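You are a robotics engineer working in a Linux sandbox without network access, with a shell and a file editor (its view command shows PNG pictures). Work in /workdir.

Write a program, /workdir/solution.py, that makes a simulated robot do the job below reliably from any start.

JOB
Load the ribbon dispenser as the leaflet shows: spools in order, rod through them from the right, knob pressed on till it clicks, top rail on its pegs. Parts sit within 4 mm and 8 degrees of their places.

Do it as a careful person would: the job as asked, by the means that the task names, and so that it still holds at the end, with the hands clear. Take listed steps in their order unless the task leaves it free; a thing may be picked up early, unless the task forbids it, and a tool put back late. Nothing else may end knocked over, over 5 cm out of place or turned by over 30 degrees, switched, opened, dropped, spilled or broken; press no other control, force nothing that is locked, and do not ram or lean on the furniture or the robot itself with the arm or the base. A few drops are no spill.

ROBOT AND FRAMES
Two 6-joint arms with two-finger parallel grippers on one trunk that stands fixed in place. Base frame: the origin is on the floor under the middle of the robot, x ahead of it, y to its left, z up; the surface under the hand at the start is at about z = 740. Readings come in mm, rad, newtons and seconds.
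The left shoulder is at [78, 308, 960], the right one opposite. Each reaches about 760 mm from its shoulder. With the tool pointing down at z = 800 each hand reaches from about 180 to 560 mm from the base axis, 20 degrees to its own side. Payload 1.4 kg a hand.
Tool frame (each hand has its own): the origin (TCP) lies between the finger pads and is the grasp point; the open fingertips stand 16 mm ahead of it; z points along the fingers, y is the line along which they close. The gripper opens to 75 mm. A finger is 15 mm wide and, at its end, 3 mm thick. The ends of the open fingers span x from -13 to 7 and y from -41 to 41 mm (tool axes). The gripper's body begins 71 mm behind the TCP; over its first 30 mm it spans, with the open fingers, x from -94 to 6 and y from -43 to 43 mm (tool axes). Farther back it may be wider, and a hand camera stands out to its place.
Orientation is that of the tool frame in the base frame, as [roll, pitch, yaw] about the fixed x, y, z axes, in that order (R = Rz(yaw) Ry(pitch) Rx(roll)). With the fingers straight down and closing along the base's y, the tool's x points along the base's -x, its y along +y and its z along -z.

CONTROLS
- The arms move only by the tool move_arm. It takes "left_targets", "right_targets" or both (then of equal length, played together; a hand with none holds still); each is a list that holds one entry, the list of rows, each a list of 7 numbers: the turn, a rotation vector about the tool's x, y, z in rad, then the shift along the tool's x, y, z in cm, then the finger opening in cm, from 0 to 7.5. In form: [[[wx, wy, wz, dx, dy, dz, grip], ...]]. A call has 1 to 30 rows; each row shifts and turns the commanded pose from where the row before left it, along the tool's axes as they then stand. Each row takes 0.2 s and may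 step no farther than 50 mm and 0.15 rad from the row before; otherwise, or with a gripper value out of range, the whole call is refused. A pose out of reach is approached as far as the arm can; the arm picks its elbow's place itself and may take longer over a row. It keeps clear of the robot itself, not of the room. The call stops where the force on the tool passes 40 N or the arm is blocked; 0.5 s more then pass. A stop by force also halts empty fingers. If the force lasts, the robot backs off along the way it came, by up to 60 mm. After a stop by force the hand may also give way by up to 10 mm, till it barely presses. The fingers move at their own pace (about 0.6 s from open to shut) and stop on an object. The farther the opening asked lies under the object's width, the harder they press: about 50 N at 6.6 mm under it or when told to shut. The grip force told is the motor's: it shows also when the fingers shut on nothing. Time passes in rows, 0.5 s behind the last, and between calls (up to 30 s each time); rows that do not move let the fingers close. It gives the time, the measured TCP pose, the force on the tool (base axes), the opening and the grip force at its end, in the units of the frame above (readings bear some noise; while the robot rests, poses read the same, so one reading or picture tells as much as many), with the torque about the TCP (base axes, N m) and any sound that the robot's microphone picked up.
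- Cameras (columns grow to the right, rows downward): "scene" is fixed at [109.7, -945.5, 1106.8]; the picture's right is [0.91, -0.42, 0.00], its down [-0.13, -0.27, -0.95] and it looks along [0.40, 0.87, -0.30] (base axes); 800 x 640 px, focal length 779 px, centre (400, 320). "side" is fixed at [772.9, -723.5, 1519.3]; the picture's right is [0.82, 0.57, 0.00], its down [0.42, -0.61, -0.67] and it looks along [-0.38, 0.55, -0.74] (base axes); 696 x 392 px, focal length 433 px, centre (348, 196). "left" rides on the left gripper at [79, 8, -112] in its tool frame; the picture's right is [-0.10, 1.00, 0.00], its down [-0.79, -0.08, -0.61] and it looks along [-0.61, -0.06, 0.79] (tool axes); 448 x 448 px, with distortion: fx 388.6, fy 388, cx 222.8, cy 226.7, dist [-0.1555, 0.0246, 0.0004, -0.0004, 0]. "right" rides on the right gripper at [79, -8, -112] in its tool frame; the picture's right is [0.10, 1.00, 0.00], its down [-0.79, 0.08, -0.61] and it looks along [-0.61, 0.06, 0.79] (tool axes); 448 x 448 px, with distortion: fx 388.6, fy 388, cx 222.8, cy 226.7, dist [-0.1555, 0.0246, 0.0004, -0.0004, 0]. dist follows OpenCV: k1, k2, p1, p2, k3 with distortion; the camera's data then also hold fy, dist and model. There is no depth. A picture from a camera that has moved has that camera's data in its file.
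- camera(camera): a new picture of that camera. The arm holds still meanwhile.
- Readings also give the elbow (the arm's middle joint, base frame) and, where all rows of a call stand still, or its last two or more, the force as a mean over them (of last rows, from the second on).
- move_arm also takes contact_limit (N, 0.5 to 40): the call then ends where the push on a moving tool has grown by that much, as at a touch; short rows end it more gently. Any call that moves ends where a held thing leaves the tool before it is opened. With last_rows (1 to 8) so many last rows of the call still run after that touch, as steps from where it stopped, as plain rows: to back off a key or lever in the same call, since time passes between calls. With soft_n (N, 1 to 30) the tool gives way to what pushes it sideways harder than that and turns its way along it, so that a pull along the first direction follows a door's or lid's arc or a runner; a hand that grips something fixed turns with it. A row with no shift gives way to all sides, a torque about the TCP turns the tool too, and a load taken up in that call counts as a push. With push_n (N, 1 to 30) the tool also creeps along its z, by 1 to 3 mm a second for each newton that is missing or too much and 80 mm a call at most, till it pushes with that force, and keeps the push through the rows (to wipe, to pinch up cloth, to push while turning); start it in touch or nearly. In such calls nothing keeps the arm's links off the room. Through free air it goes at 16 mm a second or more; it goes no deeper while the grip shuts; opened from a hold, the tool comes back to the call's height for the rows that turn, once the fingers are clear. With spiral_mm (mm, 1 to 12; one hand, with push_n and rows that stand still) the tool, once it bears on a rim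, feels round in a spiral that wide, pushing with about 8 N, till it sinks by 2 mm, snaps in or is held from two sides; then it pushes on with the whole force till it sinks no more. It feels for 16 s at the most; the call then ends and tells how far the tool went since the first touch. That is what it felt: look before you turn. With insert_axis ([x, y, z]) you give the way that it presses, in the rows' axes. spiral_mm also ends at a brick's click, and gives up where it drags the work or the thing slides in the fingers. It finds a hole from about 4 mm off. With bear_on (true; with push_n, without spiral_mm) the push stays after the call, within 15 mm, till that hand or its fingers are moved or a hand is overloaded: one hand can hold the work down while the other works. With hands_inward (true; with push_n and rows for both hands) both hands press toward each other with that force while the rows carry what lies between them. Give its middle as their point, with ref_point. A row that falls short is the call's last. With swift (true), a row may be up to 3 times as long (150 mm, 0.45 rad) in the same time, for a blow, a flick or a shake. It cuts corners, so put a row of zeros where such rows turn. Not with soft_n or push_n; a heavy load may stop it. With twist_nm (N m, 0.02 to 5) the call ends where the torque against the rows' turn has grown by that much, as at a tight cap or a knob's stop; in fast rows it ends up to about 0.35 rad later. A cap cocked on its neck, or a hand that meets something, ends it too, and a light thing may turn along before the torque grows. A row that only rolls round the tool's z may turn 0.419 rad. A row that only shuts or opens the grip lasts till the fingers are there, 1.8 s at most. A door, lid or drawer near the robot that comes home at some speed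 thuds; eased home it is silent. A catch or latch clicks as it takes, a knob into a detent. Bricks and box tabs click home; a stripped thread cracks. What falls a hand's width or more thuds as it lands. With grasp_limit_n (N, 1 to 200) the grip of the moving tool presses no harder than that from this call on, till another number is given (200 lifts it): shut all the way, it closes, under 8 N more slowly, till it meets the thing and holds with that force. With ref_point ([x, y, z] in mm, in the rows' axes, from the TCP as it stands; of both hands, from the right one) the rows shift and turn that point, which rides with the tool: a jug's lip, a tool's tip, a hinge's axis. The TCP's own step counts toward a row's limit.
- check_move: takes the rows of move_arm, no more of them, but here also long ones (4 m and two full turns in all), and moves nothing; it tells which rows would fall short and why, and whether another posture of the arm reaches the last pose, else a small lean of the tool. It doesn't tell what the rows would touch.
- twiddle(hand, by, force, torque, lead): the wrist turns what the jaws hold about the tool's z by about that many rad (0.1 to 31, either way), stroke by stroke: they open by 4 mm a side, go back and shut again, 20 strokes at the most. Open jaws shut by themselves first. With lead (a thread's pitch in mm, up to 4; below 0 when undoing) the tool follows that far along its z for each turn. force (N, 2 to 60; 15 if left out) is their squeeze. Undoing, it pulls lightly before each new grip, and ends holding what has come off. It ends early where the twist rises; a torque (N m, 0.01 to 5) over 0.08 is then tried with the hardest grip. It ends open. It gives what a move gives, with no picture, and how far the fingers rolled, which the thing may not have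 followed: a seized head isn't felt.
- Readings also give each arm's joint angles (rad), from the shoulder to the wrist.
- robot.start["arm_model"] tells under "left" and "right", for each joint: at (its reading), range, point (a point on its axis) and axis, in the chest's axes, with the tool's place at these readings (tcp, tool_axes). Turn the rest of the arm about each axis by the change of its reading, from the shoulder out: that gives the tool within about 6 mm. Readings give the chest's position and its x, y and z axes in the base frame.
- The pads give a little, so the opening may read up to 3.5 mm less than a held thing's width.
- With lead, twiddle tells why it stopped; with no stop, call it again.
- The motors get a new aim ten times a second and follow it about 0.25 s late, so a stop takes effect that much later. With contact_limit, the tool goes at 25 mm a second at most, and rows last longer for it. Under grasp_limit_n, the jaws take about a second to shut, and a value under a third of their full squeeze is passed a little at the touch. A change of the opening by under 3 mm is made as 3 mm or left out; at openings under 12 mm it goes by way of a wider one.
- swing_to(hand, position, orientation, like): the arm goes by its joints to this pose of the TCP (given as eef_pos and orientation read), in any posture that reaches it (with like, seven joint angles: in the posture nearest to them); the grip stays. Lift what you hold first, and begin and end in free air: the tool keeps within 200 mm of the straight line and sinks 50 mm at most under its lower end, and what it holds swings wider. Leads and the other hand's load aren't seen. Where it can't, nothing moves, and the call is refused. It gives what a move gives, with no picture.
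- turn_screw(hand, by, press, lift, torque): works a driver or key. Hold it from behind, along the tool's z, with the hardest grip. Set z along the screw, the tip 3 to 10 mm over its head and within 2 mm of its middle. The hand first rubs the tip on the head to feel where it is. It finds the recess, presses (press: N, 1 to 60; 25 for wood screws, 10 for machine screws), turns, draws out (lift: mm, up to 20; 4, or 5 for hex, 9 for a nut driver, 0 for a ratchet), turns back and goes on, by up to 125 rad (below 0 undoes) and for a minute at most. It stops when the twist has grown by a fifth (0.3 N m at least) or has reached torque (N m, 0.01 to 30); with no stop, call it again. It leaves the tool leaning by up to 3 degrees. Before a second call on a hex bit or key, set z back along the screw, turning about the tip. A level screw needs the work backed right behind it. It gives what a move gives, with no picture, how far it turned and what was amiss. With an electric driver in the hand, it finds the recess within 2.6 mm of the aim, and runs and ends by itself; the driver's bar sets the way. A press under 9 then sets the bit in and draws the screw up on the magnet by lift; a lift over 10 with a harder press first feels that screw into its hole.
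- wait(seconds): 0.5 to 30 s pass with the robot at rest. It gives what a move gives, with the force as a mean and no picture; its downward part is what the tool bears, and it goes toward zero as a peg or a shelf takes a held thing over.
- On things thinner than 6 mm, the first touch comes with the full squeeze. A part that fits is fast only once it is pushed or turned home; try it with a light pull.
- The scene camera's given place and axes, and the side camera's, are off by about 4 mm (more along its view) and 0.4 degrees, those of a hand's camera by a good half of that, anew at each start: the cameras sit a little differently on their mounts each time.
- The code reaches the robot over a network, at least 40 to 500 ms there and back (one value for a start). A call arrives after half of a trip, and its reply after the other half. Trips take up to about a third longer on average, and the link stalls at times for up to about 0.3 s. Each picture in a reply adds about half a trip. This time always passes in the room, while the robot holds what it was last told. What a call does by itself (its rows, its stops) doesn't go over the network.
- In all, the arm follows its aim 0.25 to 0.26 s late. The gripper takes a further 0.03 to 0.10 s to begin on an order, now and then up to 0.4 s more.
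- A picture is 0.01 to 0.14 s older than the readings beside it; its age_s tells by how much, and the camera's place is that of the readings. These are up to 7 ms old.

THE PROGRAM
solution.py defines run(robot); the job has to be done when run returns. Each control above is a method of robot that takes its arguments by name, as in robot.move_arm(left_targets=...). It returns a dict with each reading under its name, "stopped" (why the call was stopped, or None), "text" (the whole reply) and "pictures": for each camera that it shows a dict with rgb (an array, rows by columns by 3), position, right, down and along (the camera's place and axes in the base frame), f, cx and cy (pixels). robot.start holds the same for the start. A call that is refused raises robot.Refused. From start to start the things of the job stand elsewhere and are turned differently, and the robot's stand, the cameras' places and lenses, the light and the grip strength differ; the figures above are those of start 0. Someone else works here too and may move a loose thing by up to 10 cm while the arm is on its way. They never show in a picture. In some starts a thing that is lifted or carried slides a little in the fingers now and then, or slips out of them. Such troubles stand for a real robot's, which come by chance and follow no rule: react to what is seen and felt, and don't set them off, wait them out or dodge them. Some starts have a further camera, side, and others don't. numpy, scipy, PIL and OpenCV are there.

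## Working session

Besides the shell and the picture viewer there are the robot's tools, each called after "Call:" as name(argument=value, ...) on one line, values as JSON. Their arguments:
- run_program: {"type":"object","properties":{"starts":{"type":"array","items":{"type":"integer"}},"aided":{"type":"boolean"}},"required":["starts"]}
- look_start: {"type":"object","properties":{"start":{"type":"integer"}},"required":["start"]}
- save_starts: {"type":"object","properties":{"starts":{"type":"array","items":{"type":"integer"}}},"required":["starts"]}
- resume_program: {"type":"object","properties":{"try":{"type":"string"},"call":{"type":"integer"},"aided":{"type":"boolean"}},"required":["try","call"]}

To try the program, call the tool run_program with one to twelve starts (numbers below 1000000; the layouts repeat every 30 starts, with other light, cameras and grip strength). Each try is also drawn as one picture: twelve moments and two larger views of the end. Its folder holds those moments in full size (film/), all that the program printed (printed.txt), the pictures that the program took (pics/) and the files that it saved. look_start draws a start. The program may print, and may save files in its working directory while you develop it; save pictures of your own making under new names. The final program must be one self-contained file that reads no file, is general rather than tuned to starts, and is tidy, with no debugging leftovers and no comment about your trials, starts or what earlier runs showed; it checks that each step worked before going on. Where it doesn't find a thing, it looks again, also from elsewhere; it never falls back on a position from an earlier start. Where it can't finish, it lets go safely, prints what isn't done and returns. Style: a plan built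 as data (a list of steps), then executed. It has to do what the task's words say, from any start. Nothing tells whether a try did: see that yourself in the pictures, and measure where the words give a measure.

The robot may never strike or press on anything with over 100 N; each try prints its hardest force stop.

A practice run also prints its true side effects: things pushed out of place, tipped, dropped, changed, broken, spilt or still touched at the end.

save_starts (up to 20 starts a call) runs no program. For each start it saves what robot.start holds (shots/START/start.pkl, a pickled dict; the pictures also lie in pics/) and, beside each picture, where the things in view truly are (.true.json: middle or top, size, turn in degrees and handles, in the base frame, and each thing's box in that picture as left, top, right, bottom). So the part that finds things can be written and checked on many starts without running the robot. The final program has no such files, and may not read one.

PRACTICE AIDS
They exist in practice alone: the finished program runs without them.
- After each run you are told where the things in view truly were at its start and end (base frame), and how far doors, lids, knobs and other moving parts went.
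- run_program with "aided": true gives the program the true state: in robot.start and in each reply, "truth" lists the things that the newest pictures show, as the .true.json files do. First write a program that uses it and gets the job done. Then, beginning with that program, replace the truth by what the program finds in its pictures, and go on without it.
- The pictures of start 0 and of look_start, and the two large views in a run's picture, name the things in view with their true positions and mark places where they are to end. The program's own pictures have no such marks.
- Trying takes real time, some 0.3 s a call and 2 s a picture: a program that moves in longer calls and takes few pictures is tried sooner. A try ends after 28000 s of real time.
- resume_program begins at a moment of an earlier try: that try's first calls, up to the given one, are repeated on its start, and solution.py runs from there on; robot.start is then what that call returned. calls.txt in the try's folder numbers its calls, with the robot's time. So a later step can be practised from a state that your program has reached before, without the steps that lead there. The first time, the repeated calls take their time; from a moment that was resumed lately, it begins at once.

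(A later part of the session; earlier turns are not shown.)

```bash
cd /workdir; cat src/d_job.py
```

```text
# -------------------------------------------------------------------------------------------- the bench

ORDER = ("red", "black", "pink", "green", "white", "blue")
SPOOLS = {colour: spool_model(colour) for colour in (*ORDER, "yellow")}
PARTS = (DISPENSER, ROD, RAIL, *SPOOLS.values(), KNOB)

# Where the parts belong in the dispenser: how far to the left of its middle, and how high.
SEATS = {**{SPOOLS[colour]: ((2.5 - slot) * SLOT_PITCH, AXIS_HEIGHT) for slot, colour in enumerate(ORDER)},
         ROD: (ROD_MIDDLE, AXIS_HEIGHT), KNOB: (ROD_MIDDLE + KNOB_ON_ROD, AXIS_HEIGHT), RAIL: (0, RAIL_HEIGHT)}

# For each slot: the side (1 is left) to which the spool's foot is tipped, how far from that side it comes down,
# by how many degrees it is tipped, and how far above its seat it is let go.
SPOOL_ENTRIES = ((1, 7, 5, 1), *[(1, 4, 6, 1)] * 4, (-1, 1.7, 3, 4))

# Rounds of looks over the board: the spot for the left hand (the right one mirrors it) and the ways to look.
LOOKOUTS = (((-70, 320, (90, 0, -90)), (70, 300, (0,)), (50, 190, (90, 45)), (0, 45, (90,))),
            ((-100, 210, (45, 0)), (0, 340, (0, 45)), (100, 110, (45, 0)), (-90, 90, (90, 45))))


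class Bench:
    """The two arms, the fixed camera and where the parts were last seen."""

    def __init__(self, robot):
        self.robot, self.arms = robot, []
        self.places, self.homes, self.fitted = {}, {}, set()

    def scene(self):
        view = View(self.robot.camera(camera="scene")["pictures"]["scene"])
        view.T = self.scene_pose
        view.mask_balls(np.vstack([arm.links() for arm in self.arms]), 55)
        view.balance()
        return view

    def others(self, *models):
        """All parts but these, as (shapes, pose) pairs."""
        places = {**self.places, **{arm.held: arm.T @ arm.in_hand for arm in self.arms if arm.held}}
        return [(other.shapes, T) for other, T in places.items() if other not in models]

    def obstacles(self, *models):
        """All parts but these, and the holders that they were laid out in."""
        return self.others(*models) + [(model.holder, flat_pose(*T[:2, 3], 0, yaw_of(T)))
                                       for model, T in self.homes.items()]

    def riders(self):
        """The parts that the dispenser carries."""
        local = {model: apply(inverse(self.places[DISPENSER]), T[:3, 3]) for model, T in self.places.items()}
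        return [model for model, (x, y, z) in local.items() if abs(x) < 35 and abs(y) < 210 and z > 32]

    def set_place(self, model, T):
        if model is DISPENSER and model in self.places:
            for part in self.riders():
                self.places[part] = T @ inverse(self.places[model]) @ self.places[part]
        self.places[model] = T

    def note(self, model, fit):
        """Keeps a sure fit as the part's place, the way round that it was; tells whether it was sure."""
        if fit.sure:
            axis = fit.T[:3, 1]
            if model.turn_span == np.pi and axis @ self.places.get(model, np.eye(4))[:3, 1] < 0:
                axis = -axis
            yaw, pitch = np.arctan2(-axis[0], axis[1]), pitch_of(axis)
            if abs(pitch) > 80 * DEG:
                yaw, pitch = 0, np.sign(pitch) * np.pi / 2
            self.set_place(model, flat_pose(*fit.T[:3, 3], yaw, pitch if abs(pitch) > DEG else 0))
        return fit.sure

    def measure(self, model, views, place=None):
        """Fits the part near the place, by default its last one; where it can rest there, as resting."""
        T = self.places[model] if place is None else place
        out_of_holder = bool(model.holder) and distance(T, self.homes.get(model, T)) > 10
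        rests = (*model.rests[out_of_holder:], *model.perches[:1])
        height, slope = min(rests, key=lambda rest: abs(rest[0] - T[2, 3]) + abs(rest[1] - 90 * abs(T[2, 1])))
        pitch = np.copysign(np.pi / 2, T[2, 1]) if slope == 90 else slope * DEG
        if abs(T[2, 3] - height) < 4.5 and abs(pitch_of(T[:3, 1]) - pitch) < 4 * DEG:
            fit = measure(model, views, flat_pose(*T[:2, 3], height, yaw_of(T), pitch), LEVEL, self.others(model))
        else:
            fit = measure(model, views, T, ASKEW, self.others(model))
        return replace(fit, as_expected=place is None and distance(T, fit.T, 50) < 3)

    def seek(self, model, views, middle=(0, 0), half=BOARD_HALF + 30):
        """Looks for the part at its last place, within half of middle and on the dispenser; tells if it is found."""
        last = self.measure(model, views) if model in self.places else Fit(np.eye(4), 0.0, 0)
        if last.sure and last.support > 0.62:
            return self.note(model, last)
        fits = [find(model, views, model.rests, np.array(middle), half, self.others(model))]
        if DISPENSER in self.places and model in self.homes:
            fits.append(find(model, views, model.perches, self.places[DISPENSER][:2, 3], (70, 220), self.others(model)))
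        fits = [self.measure(model, views, fit.T) for fit in fits if fit.sure]
        return self.note(model, max([last, *fits], key=lambda fit: fit.merit * fit.support * (1 + 0.3 * (fit is last))))

    def follow(self, model, views):
        """Measures the part at or near its last place; gives how far it lies from there."""
        before = self.places[model]
        if not self.seek(model, views, before[:2, 3], (110, 110)):
            raise Trouble(f"the {model.name} isn't where it was seen")
        return distance(before, self.places[model], 50)

    def survey(self):
        """Looks over the whole board with both hands and the fixed camera for all loose parts."""
        views, missing = [], [model for model in PARTS if model not in self.fitted]
        for lookouts in LOOKOUTS:
            for x, y, yaws in lookouts:
                go_near({arm: sight(arm, (x, y * arm.side, 0), 300, -arm.side * np.array(yaws)) for arm in self.arms})
                views += [arm.look() for arm in self.arms]
            for index, arm in enumerate(self.arms):
                arm.count_cells(views[index::2])
            fixed = self.scene()
            missing = [model for model in missing if not self.seek(model, [*views, fixed])]
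            self.homes = {**self.places, **self.homes}
            if not missing:
                return
        for model in missing:
            if model is not SPOOLS["yellow"]:
                raise Trouble(f"can't find the {model.name}")

    def park(self, *arms):
        """Takes the hands up and aside; on the left, where the wall is, no farther than the board reaches."""
        left_end = apply(self.board, BOARD_HALF[1] * Y)[1]
        spots = {arm: inverse(self.board) @ hand_pose((290, min(420 * arm.side, left_end), 930), 0) for arm in arms}
        go_near({arm: T for arm, T in spots.items() if distance(arm.T, T) > 30})

    def other(self, arm):
        return self.right if arm is self.left else self.left


# --------------------------------------------------------------------------------- taking and letting go

@dataclass
class Grasp:
    """The hand's pose in a part's frame, the part's width there and the force that it takes.

    placing turns the part's frame into one that is the same to the part, but handier.
    """
    T: np.ndarray
    width: float
    force: float
    placing: np.ndarray = field(default_factory=pose)

    @property
    def opening(self):
        return min(self.width + 28 + 2 * abs(inverse(self.T)[1, 3]), OPEN)

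    @property
    def hand(self):
        return self.placing @ self.T


def rolled(degrees):
    """A turn of a round part about its axis that leans the hand on it toward the robot."""
    return pose(R=turn(-Y * degrees * DEG))


def all_round(diameter, length, depth):
    """Grasps on a round part: across it at all slants, reaching so deep past its middle, and on its two ends."""
    across = [Grasp(hand_pose((0, 0, 0), yaw * DEG, tilt * DEG) @ pose((-0.4, 0, depth - 16)), diameter, 18)
              for tilt in (0, 25, -25, -45, 50) for yaw in (-90, 90)]
    return across + [Grasp(tip_pose((0, 0, -depth), yaw * DEG), length, 18) for yaw in (0, 180)]


SPOOL_GRASPS = [Grasp(tip_pose((0, y, z), -90 * DEG, tilt * DEG), 50, 30)
                for y, z, tilt in ((3, -12, 0), *[(-1.5, -12, 26)] * 4, (1, -6, 32))]
ROD_GRASP = Grasp(tip_pose((0, -100.5, -8), -90 * DEG), 21.4, 60)
KNOB_GRASP = Grasp(tip_pose((0, 2, -2.3), -90 * DEG, 38 * DEG), 22, 12)
RAIL_GRASPS = [Grasp(tip_pose((0, 0, z), 90 * DEG), 28, 40) for z in (-7.5, -3)]
DISPENSER_GRASPS = [Grasp(flat_pose(0, 0, 0, yaw * DEG) @ tip_pose((-2, 0, z), 0, tilt * DEG), width, 30)
                    for yaw, z, width in ((0, 22, 57), (180, 22, 57), (90, 19, 60), (-90, 19, 60))
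                    for tilt in (0, 15, 30)]
SPARE_GRASPS = {
    **{spool: all_round(50, 22, 6) for spool in SPOOLS.values()},
    KNOB: all_round(22, 20, 4),
    ROD: [Grasp(tip_pose((0, -99, -6), yaw * DEG, tilt * DEG), 21.4, 60) for tilt in (0, 25) for yaw in (-90, 90)],
    RAIL: [Grasp(tip_pose((0, y, z), 90 * DEG, tilt * DEG), 28, 60)
           for y in (0, -35, 35, -70, 70) for z, tilt in ((-3, 0), (-1, 25))],
}
# A rail that lies close to the robot's stand is swept toward a hand that leans away from there.
SPARE_GRASPS[RAIL] += [Grasp(pose(k * aside * X) @ rolled(-k * lean) @ tip_pose((0, 0, z), 90 * DEG), 28, 60)
                       for aside, lean, z in ((10, 10, -2), (17, 10, -2), (18, 15, 1)) for k in (1, -1)]


def placings(model, T):
    """The turns that are the same to the part at T, beginning with those that leave the hand upright."""
    rolls = range(0, 360, 20) if abs(T[2, 1]) > 0.9 else (0, 8, 15, -8, 22, -15, 30)
    for roll in rolls if model.rolls else (0,):
        for flip in (0, np.pi) if model.two_way else (0,):
            yield rolled(roll) @ pose(R=turn(Z * flip))


def is_free(hand, opening, obstacles):
    """Whether a hand can come down to this pose clear of the board, the obstacles and what stands beyond the board."""
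    points = apply(hand, hand_points(opening))
    beyond = (points[:, :2] * (1, -1) > BOARD_HALF + 45).any(1)
    return (hand[2, 2] < -0.6 and (points[:, 2] > np.where(beyond, 85, 0.2)).all()
            and not hidden(points, hand[:3, 3] + 5000 * Z, obstacles).any())


def hold_for(bench, arm, model, place, grasps):
    """The first of the grasps that the arm can use on the part at the place, with its placing; or None."""
    obstacles = bench.obstacles(model)
    for grasp in grasps:
        for placing in placings(model, place):
            hand = place @ placing @ grasp.T
            if is_free(hand, grasp.opening, obstacles) and arm.reaches(hand, shifted(hand, 40 * Z)):
                return replace(grasp, placing=placing)
    return None


def hole_shows(view, face):
    """Whether the end of the knob that lies at the origin of the pose face has a dark hole in its middle."""
    ring = KNOB.shapes[0].ring(spread(0, 2 * np.pi, 0.4))
    middle, rim = (np.median(view.pick(view.rgb[..., 0], view.project(apply(face, radius * ring))[0]))
                   for radius in (1.5, 7))
    return middle < 0.7 * rim


def orient_knob(bench, view):
    """Turns the knob's place round where the picture shows that its hole is at the other end."""
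    T = bench.places[KNOB]
    facing = unit(apply(inverse(T), view.eye))[1]
    if abs(facing) > 0.3 and hole_shows(view, T @ pose(np.sign(facing) * 10 * Y)) != (facing < 0):
        bench.places[KNOB] = flat_pose(*T[:3, 3], yaw_of(T) + np.pi * (abs(T[2, 1]) < 1), -pitch_of(T[:3, 1]))


def in_sight_of(bench, model):
    """What to measure for the part's place: the dispenser, once the part sits in it."""
    return DISPENSER if model in bench.fitted else model


def look_closely(bench, arm, model, grasps):
    """Hovers over the part till its place is confirmed; gives the first grasp that can be used there, or None.

    The grasp is given for the part as it lies, rolled or turned round as needed.
    """
    for _ in range(4):
        before = bench.places[model]
        if not (grasp := hold_for(bench, arm, model, before, grasps)):
            return None
        hand = before @ grasp.hand
        arm.go(arm.above(hand @ pose(-40 * Z), hand[2, 3] + 65))
        bench.follow(in_sight_of(bench, model), [view := arm.look()])
        if model is KNOB:
            orient_knob(bench, view)
        if distance(before, bench.places[model], 50) < 6:
            return grasp
    raise Trouble(f"the {model.name} doesn't stay in one place")


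def grip(bench, arm, model, grasp):
    """From above the part, goes down and grips it."""
    arm.grip, seen = grasp.opening, in_sight_of(bench, model)
    arm.move(shifted(bench.places[model] @ grasp.hand, 10 * Z))
    for _ in range(3):
        arm.settle(bench.places[model] @ grasp.hand)
        if not bench.note(seen, bench.measure(seen, [arm.look()])):
            raise Trouble(f"the {model.name} doesn't show between the fingers")
        if distance(arm.T, bench.places[model] @ grasp.hand) < 3:
            break
    else:
        raise Trouble(f"the fingers don't get round the {model.name}")
    arm.in_hand = inverse(arm.T) @ bench.places[model] @ grasp.placing
    arm.in_hand[1, 3] = 0
    arm.set_grip(0, grasp_limit_n=grasp.force)
    if not grasp.width - 5 < arm.opening < grasp.width + 2:
        raise Trouble(f"the fingers closed to {arm.opening:.0f} mm on the {model.name}, not to {grasp.width:.0f}")
    arm.held, arm.grasp = model, grasp


def still_held(arm):
    return arm.held is not None and arm.opening > arm.grasp.width - 6


def check_hold(bench, arm, views):
    """Measures anew how the held part sits in the hand, where it may have slid or swung."""
    if not still_held(arm):
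        raise Trouble(f"the {arm.held.name} has left the fingers")
    best = Fit(np.eye(4), 0.0, 0, -1.0)
    for drop, swing in ((0, 0), (2, 0), (6, 0), (11, 0), *((3, k * angle) for angle in (9, 20, 35) for k in (1, -1))):
        guess = shifted(arm.T @ pose(R=turn(Y * swing * DEG)) @ arm.in_hand, -drop * Z)
        fit = measure(arm.held, views, guess, [3, 0.5, 3, 0.02, 0.06, 0.02], bench.others(arm.held),
                      axes=arm.T[:3, :3], reach=16 if drop else 8)
        if fit.sure and fit.support > max(1.2 * best.support, 0.62 * bool(swing)):
            best = fit
        if best.support > 0.66:
            break
    if not best.sure:
        raise Trouble(f"the {arm.held.name} doesn't show in the hand")
    arm.in_hand = inverse(arm.T) @ best.T


def let_go(bench, arm, away=45 * Z):
    """Opens the fingers, no wider than needed, and draws the hand away."""
    if arm.held in bench.fitted:
        bench.places[arm.held] = seat(bench, *SEATS[arm.held])
    elif arm.held:
        bench.note(arm.held, Fit(arm.T @ arm.in_hand, 1.0, 100, 1.0))
    arm.held = arm.way_out = None
    arm.set_grip(min(arm.opening + 16, OPEN))
    arm.move(arm.above(shifted(arm.T, away * (1, 1, 0)), arm.T[2, 3] + away[2]), step=12)
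    arm.grip = OPEN


def spare_places(bench, model):
< truncated lines 304-439 >
...(0, 0), (0, 8)):
        for spot in spots:
            if workable(bench, T := flat_pose(*spot, 0, yaw * DEG), spare):
                return T
    raise Trouble("there is no place for the dispenser that both hands reach")


def label_shows(view, D):
    """Whether the side of the dispenser that faces the camera has the red lettering in its middle."""
    spots = np.mgrid[40:41, -55:56, 3:11].reshape(3, -1).T * (np.sign(apply(inverse(D), view.eye)[0]), 1, 1)
    uv, ok = view.project(apply(D, spots))
    if ok.mean() < 0.8:
        raise Trouble("the dispenser's side is out of view")
    redness, aside = np.log(view.pick(view.rgb, uv) + 10) @ REDNESS[:, 0], np.abs(spots[:, 1])
    return redness[ok & (aside < 17)].mean() - np.median(redness[ok & (aside > 22)]) > 0.07


def look_at_dispenser(bench):
    """Measures the dispenser from one of its long sides and, while it is empty, finds out which is its front."""
    arm = bench.right
    for _ in range(3):
        D = bench.places[DISPENSER]
        yaw = wrapped(yaw_of(D) - 0.4, np.pi) + 0.4
        go_near({arm: sight(arm, apply(D, 15 * Z), 260, (yaw / DEG, wrapped(yaw + np.pi) / DEG))})
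        if bench.follow(DISPENSER, [view := arm.look()]) < 15:
            D = bench.places[DISPENSER]
            if not bench.riders() and label_shows(view, D) != (apply(inverse(D), view.eye)[0] < 0):
                bench.set_place(DISPENSER, D @ flat_pose(0, 0, 0, np.pi))
            return bench.places[DISPENSER]
    raise Trouble("the dispenser doesn't stay in one place")


def carry_plan(bench, D, goal):
    """A hand, a grasp, and the dispenser's way to the goal or as far round toward it as the wrist turns."""
    clutter, plans = cKDTree(points_on(bench.obstacles(DISPENSER, *bench.riders()))[:, :2]), []
    middles = sorted(np.mgrid[-60:61:20, -40:61:20].reshape(2, -1).T,
                     key=lambda spot: norm(spot - goal[:2, 3]) - 8 * min(clutter.query(spot)[0], 130))
    for arm in (bench.right, bench.left):
        grasps = [grasp for grasp in DISPENSER_GRASPS if hold_for(bench, arm, DISPENSER, D, [grasp])]
        for grasp, middle, sense in ((g, m, s) for g in grasps for m in middles[:2] for s in (1, -1)):
            whole, way = sense * (sense * (yaw_of(goal) - yaw_of(D)) % (2 * np.pi)), [D]
            for yaw in yaw_of(D) + np.linspace(0, whole, int(abs(whole) / 0.25) + 2):
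                if not arm.reaches(flat_pose(*middle, 16, yaw) @ grasp.T):
                    break
                way.append(flat_pose(*middle, 0, yaw))
            else:
                way += [goal] * arm.reaches(goal @ grasp.T, goal @ pose(60 * Z) @ grasp.T)
            cost = 10 * abs(gap(way[-1], goal)[5]) + (way[-1] is not goal) + 0.01 * len(way)
            plans.append((cost + 15 * (grasp.width > 58) + 0.1 * grasp.T[2, 2], arm, grasp, way))
        if plans:
            return min(plans, key=lambda plan: plan[0])[1:]
    raise Trouble("the dispenser is out of reach")


def set_up_dispenser(bench):
    """Turns and moves the dispenser till its front faces the robot at a place where both hands can work."""
    for _ in range(5):
        bench.park(bench.left)
        D = look_at_dispenser(bench)
        if workable(bench, D) or distance(D, goal := work_place(bench), 100) < 5:
            return bench.park(bench.right)
        arm, grasp, way = carry_plan(bench, D, goal)
        bench.park(bench.other(arm))
        if look_closely(bench, arm, DISPENSER, [grasp]) and distance(D, bench.places[DISPENSER], 50) < 15:
            grip(bench, arm, DISPENSER, grasp)
            arm.move(shifted(arm.T, 18 * Z), step=8)
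            arm.move(*(shifted(T, 18 * Z) @ grasp.T for T in way[1:]), step=30)
            arm.move(way[-1] @ grasp.T, step=4)
            let_go(bench, arm)
    raise Trouble("the dispenser doesn't get to face the robot")


# ---------------------------------------------------------------------------------------- the loading

# Sideways and upward shifts, in mm, for further tries at a hole.
NUDGES = ((0, 0), (0, 1.5), (1.5, 0), (0, -1.5), (-1.5, 0))


def seat(bench, y, z=AXIS_HEIGHT):
    return bench.places[DISPENSER] @ pose((0, y, z))


def in_dispenser(bench, arm, y=0.0):
    """Where the point of the held part that lies so far along its axis is, in the dispenser's frame."""
    return apply(inverse(bench.places[DISPENSER]) @ arm.T @ arm.in_hand, y * Y)


def track_dispenser(bench, views, within=12):
    """Measures the dispenser anew, where the views hold enough of it."""
    if bench.measure(DISPENSER, views).points >= 50 and (moved := bench.follow(DISPENSER, views)) > within:
        raise Trouble(f"the dispenser has moved by {moved:.0f} mm")


def is_seated(bench, model, within=3.0):
    """Whether the part was last seen at its seat, to that many mm and to 5 degrees."""
    T, place = bench.places[model], seat(bench, *SEATS[model])
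    straight = abs(T[:3, 1] @ place[:3, 1]) if model.two_way else T[:3, 1] @ place[:3, 1]
    return distance(T, place) < within and straight > np.cos(5 * DEG)


def confirm(bench, model, views, within=3.3):
    """Checks in the views that the part sits at its seat."""
    place = seat(bench, *SEATS[model])
    freedom = {ROD: SEATED, RAIL: ASKEW}.get(model, np.maximum(SEATED, [0, 0, 0, 0, 0, 0.05]))
    fit = measure(model, views, place, freedom, bench.others(model), axes=place[:3, :3])
    if not (bench.note(model, fit) and is_seated(bench, model, within)):
        bench.fitted.discard(model)
        raise Trouble(f"the {model.name} doesn't sit in its place")
    bench.fitted.add(model)


def load_spool(bench, colour, slot):
    """Lowers the spool tipped, so that one flange dips into the slot first and leads it in along the divider."""
    arm, spool = bench.left, SPOOLS[colour]
    _, wide, _, drop = SPOOL_ENTRIES[slot]

    def hand(*place):
        return bench.places[DISPENSER] @ over_slot(slot, *place) @ lean @ inverse(arm.in_hand)

    if is_seated(bench, spool):
        return bench.fitted.add(spool)
    bench.park(bench.right)
    take(bench, arm, spool, [SPOOL_GRASPS[slot]])
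    for lean in map(rolled, (0, 8, -8, 15)):
        if arm.reaches(*(bench.places[DISPENSER] @ T @ lean @ inverse(arm.in_hand) for T in slot_range(slot))):
            break
    arm.go(hand(-wide, 65))
    arm.way_out = arm.T
    for nudge in (0, 1.5, -1.5):
        check_hold(bench, arm, [view := arm.look()])
        track_dispenser(bench, [view])
        if not is_free(hand(0, drop + 2), arm.opening + 8, bench.others(spool)):
            raise Trouble(f"the {spool.name} has swung round in the fingers")
        arm.settle(hand(-wide, 63))
        arm.ease(hand(-wide, 30), step=5)
        arm.settle(hand(-1.5, 20, True))
        arm.ease(*(hand(aside + nudge, rise, True) for aside, rise in ((1.8, 16.5), (1.8, 11.5), (-2.2, 10), (-1, 6))),
                 step=1.2)
        log("entry", in_dispenser(bench, arm) - (0, *SEATS[spool]), arm.force)
        if in_dispenser(bench, arm)[2] < AXIS_HEIGHT + 10:
            break
        arm.ease(hand(-wide, 22), hand(-wide, 65), step=6)
    else:
        raise Trouble(f"the {spool.name} stays on top of a divider")
    arm.ease(hand(0, drop), step=4)
    let_go(bench, arm, np.array([0, -2 if slot == 0 else 0, 45]))
    track_dispenser(bench, [view := arm.look()])
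    confirm(bench, spool, [view])


def watch(bench, y, reach, yaws):
    """Brings the left hand to where its camera sees the dispenser's axis at y."""
    go_near({bench.left: sight(bench.left, seat(bench, y)[:3, 3], reach, yaws)})


def watch_left_end(bench):
    watch(bench, 95, 230, (-45, -60, -30, -90))


def prepare_knob(bench):
    """Sees to it that the left hand can take the knob while the right one is busy with the rod."""
    if not hold_for(bench, bench.left, KNOB, bench.places[KNOB], [KNOB_GRASP]):
        get_ready_to_grip(bench, bench.left, KNOB, [KNOB_GRASP])


def insert_rod(bench):
    """Pushes the rod home while the left hand's camera watches; the right hand keeps hold of its head."""
    arm, watcher = bench.right, bench.left

    def hand(tip, across=0.0, up=0.0):
        return seat(bench, tip - ROD_TIP) @ pose((across, 0, up)) @ inverse(arm.in_hand)

    def tip():
        return in_dispenser(bench, arm, ROD_TIP)

    bench.park(watcher)
    take(bench, arm, ROD, [ROD_GRASP])
    outside = -PLATE_OUTSIDE - 25
    if tip()[1] < -PLATE_OUTSIDE or norm(tip()[::2] - (0, AXIS_HEIGHT)) > 8:
        arm.go(arm.above(hand(outside), 110))
        watch(bench, -110, 270, (-30, -45, -15, -60))
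        track_dispenser(bench, [watcher.look()])
        arm.move(hand(outside), step=15)
        for _ in range(3):
            arm.settle(hand(outside))
            before, views = tip(), [arm.look(), watcher.look(), bench.scene()]
            check_hold(bench, arm, views)
            track_dispenser(bench, views[:2])
            if norm(tip() - before) < 10:
                break
        arm.settle(hand(outside + 19))
    arm.way_out = None if ROD in bench.fitted else hand(outside)
    watch_left_end(bench)
    for depth in [y for y in (-70, -20, 30, 68, 92) if y > tip()[1]] + [ROD_TIP + ROD_MIDDLE]:
        for nudge in NUDGES:
            arm.ease(hand(depth, *nudge), step=4)
            if tip()[1] < depth - 3:
                arm.ease(hand(depth + 9, *nudge), hand(depth, *nudge), step=2)
            track_dispenser(bench, [watcher.look()], 60)
            log("rod", depth, nudge, tip())
            if tip()[1] > depth - 4:
                break
            arm.ease(hand(tip()[1] - 12), step=4)
            if depth < 50:
                check_hold(bench, arm, [arm.look(), watcher.look(), bench.scene()])
        else:
            raise Trouble("the rod doesn't go through")
    if not still_held(arm):
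        raise Trouble("the rod has left the fingers")
    arm.way_out, bench.places[ROD] = None, seat(bench, *SEATS[ROD])
    bench.fitted.add(ROD)


def squeeze_together(bench):
    """Presses the hands toward each other along the rod, ever harder, till a click is heard; tells if it was."""
    knob, last = seat(bench, *SEATS[KNOB]), 0
    bench.left.sounds = []
    for force in (6, 12, 18, 23, 27, 31, 0):
        clicked = any(word in sound for sound in bench.left.sounds for word in ("snap", "click"))
        force *= not clicked
        play({arm: arm.strained(knob[:3, 3], -arm.side * last * knob[:3, 1], -arm.side * force * knob[:3, 1],
                                3 * DEG * (arm is bench.left and force > 10)) for arm in bench.arms})
        log("press", force, in_dispenser(bench, bench.left, -10), in_dispenser(bench, bench.right, ROD_TIP), bench.left.force, bench.right.force)
        if not force:
            return clicked
        last = force


def press_knob(bench):
    """The left hand presses the knob on the rod's tip while the right hand backs the rod's head."""
    arm, holder = bench.left, bench.right

    def hand(face, across=0.0, up=0.0):
        return seat(bench, face + 10) @ pose((across, 0, up)) @ inverse(arm.in_hand)

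    if KNOB in bench.fitted:
        return
    if holder.held is not ROD:
        prepare_knob(bench)
        insert_rod(bench)
    take(bench, arm, KNOB, [KNOB_GRASP])
    arm.move(shifted(arm.T, 20 * Z), step=8)
    arm.set_grip(0, grasp_limit_n=60)
    arm.go(hand(135, up=40))
    check_hold(bench, arm, [view := arm.look()])
    track_dispenser(bench, [view])
    arm.way_out = hand(125)
    arm.move(hand(125), step=10)
    for nudge in NUDGES:
        arm.settle(hand(115))
        check_hold(bench, arm, [view := arm.look()])
        track_dispenser(bench, [view])
        arm.settle(hand(112, *nudge))
        arm.ease(hand(95, *nudge), step=2)
        log("on", in_dispenser(bench, arm, -10), in_dispenser(bench, holder, ROD_TIP))
        if in_dispenser(bench, holder, ROD_TIP)[1] - in_dispenser(bench, arm, -10)[1] > 6:
            break
    else:
        raise Trouble("the knob doesn't slip over the rod's tip")
    if not squeeze_together(bench):
        raise Trouble("the knob doesn't click")
    bench.fitted.add(KNOB)
    let_go(bench, arm, np.array([0, 20, 45]))
    let_go(bench, holder, np.array([0, -30, 55]))


def fit_rail(bench):
    arm = bench.right

    def hand(height, along=0.0, across=0.0):
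        return seat(bench, along, height) @ pose(across * X) @ way_round @ inverse(arm.in_hand)

    def ends():
        return np.array([in_dispenser(bench, arm, y) for y in (-PEG_PLACE, PEG_PLACE)])

    def look():
        views = [arm.look(), bench.scene()]
        check_hold(bench, arm, views)
        track_dispenser(bench, views[:1])

    if is_seated(bench, RAIL, 2):
        return bench.fitted.add(RAIL)
    bench.park(bench.left)
    take(bench, arm, RAIL, RAIL_GRASPS)
    way_round = np.eye(4)
    arm.go(hand(108))
    look()
    for nudge in NUDGES:
        arm.settle(hand(97))
        look()
        arm.settle(hand(94, *nudge), within=0.7)
        log("rail", *ends())
        arm.ease(hand(84, *nudge), step=1.0)
        log("rail", *ends())
        look()
        log("rail", *ends())
        if ends()[:, 2].max() < 88.5:
            break
    else:
        raise Trouble("the rail stays on top of a peg")
    arm.ease(hand(RAIL_HEIGHT - 2), step=1.0)
    log("rail", *ends(), arm.force)
    let_go(bench, arm)
    track_dispenser(bench, [view := arm.look()])
    confirm(bench, RAIL, [view, bench.scene()], 2.5)


def centre_rod(bench):
    """Pressing the knob on leaves the rod at the right end of its play; the shut fingers nudge it to its place."""
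    arm, further = bench.right, 0.0

    def hand(middle):
        return seat(bench, middle) @ tip_pose((0, -ROD_TIP - 5.9, -5), -90 * DEG)

    def shortfall():
        track_dispenser(bench, [view := bench.left.look()])
        confirm(bench, KNOB, [view], 6)
        log("centre", -apply(inverse(seat(bench, *SEATS[KNOB])), bench.places[KNOB][:3, 3])[1])
        return -apply(inverse(seat(bench, *SEATS[KNOB])), bench.places[KNOB][:3, 3])[1]

    watch_left_end(bench)
    if shortfall() < 0.9:
        return
    arm.grip = 6.0
    arm.go(hand(-20), 95)
    arm.settle(hand(-12))
    arm.look()
    for _ in range(4):
        arm.ease(hand(ROD_MIDDLE + further), step=1.0)
        if (short := shortfall()) < 0.9:
            arm.move(hand(-20), arm.above(hand(-30), 100), step=12)
            arm.grip = OPEN
            return
        further += min(short, 2.5)
    raise Trouble("the rod doesn't slide to its place")


def inspect(bench):
    """Looks at the loaded dispenser from both ends, and takes the hands away."""
    views = []
    for arm in bench.arms:
        bench.park(bench.other(arm))
        go_near({arm: sight(arm, seat(bench, 70 * arm.side)[:3, 3], 260, -arm.side * np.array([45, 60, 30, 90]))})
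        views.append(arm.look())
    bench.park(*bench.arms)
    track_dispenser(bench, views, 200)
    for model in (KNOB, RAIL):
        confirm(bench, model, views)
        log("final", model.name, gap(seat(bench, *SEATS[model]), bench.places[model]) * U)
```

```bash
cd /workdir; sed -n 300,442p src/d_job.py; cat src/e_plan.py
```

```text
    arm.grip = OPEN


def spare_places(bench, model):
    """Where the part can be laid down: in its holder, or else on a free spot of the board."""
    home, points = bench.homes[model], points_on([(model.shapes, np.eye(4))])
    if cKDTree(points_on(bench.others(model))).query(apply(home, points))[0].min() > 8:
        yield home
    clutter = cKDTree(points_on(bench.obstacles(model)))
    spots = sorted(np.mgrid[-90:91:45, -270:271:45].reshape(2, -1).T, key=lambda spot: norm(spot - home[:2, 3]))
    for x, y in spots:
        for yaw in (0, 45, -45, 135, -135):
            T = flat_pose(x, y, 0.5 - points[:, 2].min(), yaw * DEG)
            there = apply(T, points)
            if (np.abs(there[:, :2]) < BOARD_HALF - 15).all() and clutter.query(there)[0].min() > 20:
                yield T


def landing_for(bench, arm, model, place, grasp):
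    """How the part, held at the grasp, can be set down at the place: level, a little tipped, or from just above."""
    tips = ((2.5, 15), (2.5, -15)) if model.rolls and model is not ROD else ()
    for rise, pitch in ((0, 0), *tips, (3.5, 0), (7, 0)):
        there = place @ flat_pose(0, 0, rise, 0, pitch * DEG)
        if usable := hold_for(bench, arm, model, there, [grasp]):
            return there @ usable.hand
    return None


def put_down(bench, arm, hand):
    arm.go(shifted(hand, 15 * Z))
    arm.ease(shifted(hand, Z), step=3)
    let_go(bench, arm)


def lay_ready(bench, worker, model, grasps):
    """Moves a part that lies awkwardly to where the worker can use one of the grasps on it."""
    picks = [(arm, grasp) for arm in (worker, bench.other(worker)) for grasp in SPARE_GRASPS[model]
             if hold_for(bench, arm, model, bench.places[model], [grasp])]
    goals = (place for place in spare_places(bench, model) if picks and hold_for(bench, worker, model, place, grasps))
    for place, (arm, grasp) in ((place, pick) for place in goals for pick in picks):
        if (hand := landing_for(bench, arm, model, place, grasp)) is not None:
            bench.park(bench.other(arm))
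            before = bench.places[model]
            if (grasp := look_closely(bench, arm, model, [grasp])) and before[:3, 1] @ bench.places[model][:3, 1] > 0:
                grip(bench, arm, model, grasp)
                put_down(bench, arm, hand)
            return bench.park(*[arm] * (arm is not worker))
    raise Trouble(f"no hand can get hold of the {model.name} where it lies")


def get_ready_to_grip(bench, arm, model, grasps):
    """Brings the hand over the part, after laying that ready if none of the grasps suits; gives the one to use."""
    for _ in range(4):
        if grasp := look_closely(bench, arm, model, grasps):
            return grasp
        if bench.other(arm).held:
            raise Trouble(f"the {model.name} lies awkwardly")
        lay_ready(bench, arm, model, grasps)
    raise Trouble(f"the {model.name} doesn't come to lie right")


def take(bench, arm, model, grasps):
    grip(bench, arm, model, get_ready_to_grip(bench, arm, model, grasps))


def free_hands(bench):
    """Backs the hands out of their work; a part that isn't fitted is laid down again."""
    for arm in bench.arms:
        arm.read(bench.robot.wait(seconds=0.5))
        if not still_held(arm):
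            arm.held = None
        if arm.held and arm.way_out is not None:
            way_out, arm.way_out = arm.way_out, None
            arm.move(way_out, step=8)
        if arm.held is DISPENSER:
            arm.ease(flat_pose(*(arm.T @ arm.in_hand)[:2, 3], 0, yaw_of(arm.T @ arm.in_hand)) @ inverse(arm.in_hand), step=3)
        if arm.held in (None, DISPENSER, *bench.fitted):
            let_go(bench, arm)
    for arm in bench.arms:
        if model := arm.held:
            bench.park(bench.other(arm))
            grasp = Grasp(inverse(arm.in_hand), arm.grasp.width, arm.grasp.force)
            hands = (landing_for(bench, arm, model, place, grasp) for place in spare_places(bench, model))
            hand = next((hand for hand in hands if hand is not None), None)
            if hand is None:
                raise Trouble(f"there is no place to lay the {model.name} down")
            put_down(bench, arm, hand)
    bench.park(*bench.arms)


# ------------------------------------------------------------------------------------ getting ready

def find_bearings(bench):
    """Finds the board in the fixed camera's picture and sets both arms up to work in its frame."""
    view = View(bench.robot.camera(camera="scene")["pictures"]["scene"])
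    told, board = view.T, find_board(view)
    if board is None:
        raise Trouble("the board doesn't show")
    view.T = inverse(board) @ told
    doubt = carried(view.eye) @ np.diag(np.square([8, 8, 4, 0.01, 0.01, 0.02])) @ carried(view.eye).T
    pose_from_grid(view, doubt + np.diag(np.square([4, 4, 4, 0.005, 0.005, 0.005])))
    board, bench.scene_pose = told @ inverse(view.T), view.T
    bench.board = flat_pose(*board[:2, 3], BOARD_TOP, yaw_of(board))
    bench.left, bench.right = bench.arms = [Arm(bench.robot, name, bench.board) for name in ("left", "right")]


def over_slot(slot, aside, rise, tipped=False):
    """A spool's pose in the dispenser's frame with its foot so far beside and above its seat."""
    side, _, tip, _ = SPOOL_ENTRIES[slot]
    foot = (0, SEATS[SPOOLS[ORDER[slot]]][0] + side * aside, AXIS_HEIGHT - SPOOL_RADIUS + rise)
    return pose(foot, turn(X * side * tip * DEG * tipped)) @ pose(SPOOL_RADIUS * Z)


def slot_range(slot):
    """The poses between which a spool moves on its way into the slot."""
    return [over_slot(slot, 0, 0), over_slot(slot, -2, 20, True), over_slot(slot, -SPOOL_ENTRIES[slot][1], 65)]


def workable(bench, D, spare=0.0):
    """Whether both hands can do all their work on a dispenser at D, with so many mm to spare."""
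    def within(arm, T, grasp):
        hands = [shifted(D @ T @ grasp.T, spare * way) for way in ((X - Y, Y - X) if spare else (X,))]
        return arm.reaches(*hands) and all(is_free(hand, grasp.opening, clutter) for hand in hands)

    left, right, clutter = bench.left, bench.right, bench.obstacles(DISPENSER, *bench.riders())
    near = apply(inverse(D), points_on(clutter))
    beside = np.linalg.norm(np.maximum(np.abs(near[:, :2]) - (40, 95), 0), axis=1) < 20 + spare
    in_line = (np.abs(near[:, 0]) < 25) & (np.abs(near[:, 1] + 110) < 240) & (near[:, 2] > 26)
    return (-8 < yaw_of(D) / DEG < 13 and not (beside | in_line).any()
            and all(within(right, pose((0, y, AXIS_HEIGHT)), ROD_GRASP) for y in (10, -225))
            and all(within(left, T @ rolled(15), SPOOL_GRASPS[slot]) for slot in (4, 5, 0) for T in slot_range(slot))
            and within(left, pose((0, 110, AXIS_HEIGHT)), KNOB_GRASP)
            and all(within(right, pose(z * Z), RAIL_GRASPS[0]) for z in (RAIL_HEIGHT, 105)))


def work_place(bench):
    """The handiest place for the dispenser; turned a little to the left where the right wrist needs that."""
    handy = apply(inverse(bench.board), (370, -90, BOARD_TOP))
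    spots = sorted(np.mgrid[-100:41:15, -45:76:15].reshape(2, -1).T, key=lambda spot: norm(spot - handy[:2]))
    for spare, yaw in ((7, 0), (7, 8), (3, 0), (3, 8), (0, 0), (0, 8)):
        for spot in spots:
            if workable(bench, T := flat_pose(*spot, 0, yaw * DEG), spare):
                return T


# --------------------------------------------------------------------------------------------- the plan

@dataclass
class Step:
    name: str
    action: object
    arguments: tuple = ()
    on_dispenser: bool = True
    tries: int = 5


PLAN = [
    Step("find the board", find_bearings, on_dispenser=False),
    Step("find the parts", Bench.survey, on_dispenser=False, tries=2),
    Step("turn the dispenser to face the robot", set_up_dispenser, on_dispenser=False),
    *(Step(f"load the {colour} spool", load_spool, (colour, slot)) for slot, colour in enumerate(ORDER)),
    Step("lay the knob ready", prepare_knob),
    Step("push the rod through", insert_rod),
    Step("press the knob on", press_knob),
    Step("centre the rod", centre_rod),
    Step("put the rail on its pegs", fit_rail),
    Step("check the whole", inspect, tries=2),
]


def say(*words):
    print(*words)


def recover(bench, step):
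    """Frees the hands and takes stock, so that the step can begin afresh."""
    if bench.homes:
        free_hands(bench)
        bench.survey()
    if step.on_dispenser and not workable(bench, bench.places[DISPENSER]):
        set_up_dispenser(bench)


def attempt(bench, step):
    for count in range(step.tries):
        try:
            if count:
                recover(bench, step)
            step.action(bench, *step.arguments)
            return True
        except Trouble as trouble:
            say(f"{step.name}: {trouble}")
    return False


def stand_down(bench):
    """Lays down what the hands hold and takes them away."""
    for _ in range(3):
        try:
            return bench.arms and free_hands(bench)
        except Trouble as trouble:
            say(f"freeing the hands: {trouble}")


def carry_out(bench, steps):
    for index, step in enumerate(steps):
        if not attempt(bench, step):
            stand_down(bench)
            say("Not done:", "; ".join(step.name for step in steps[index:]))
            return


def run(robot):
    carry_out(Bench(robot), PLAN)
```

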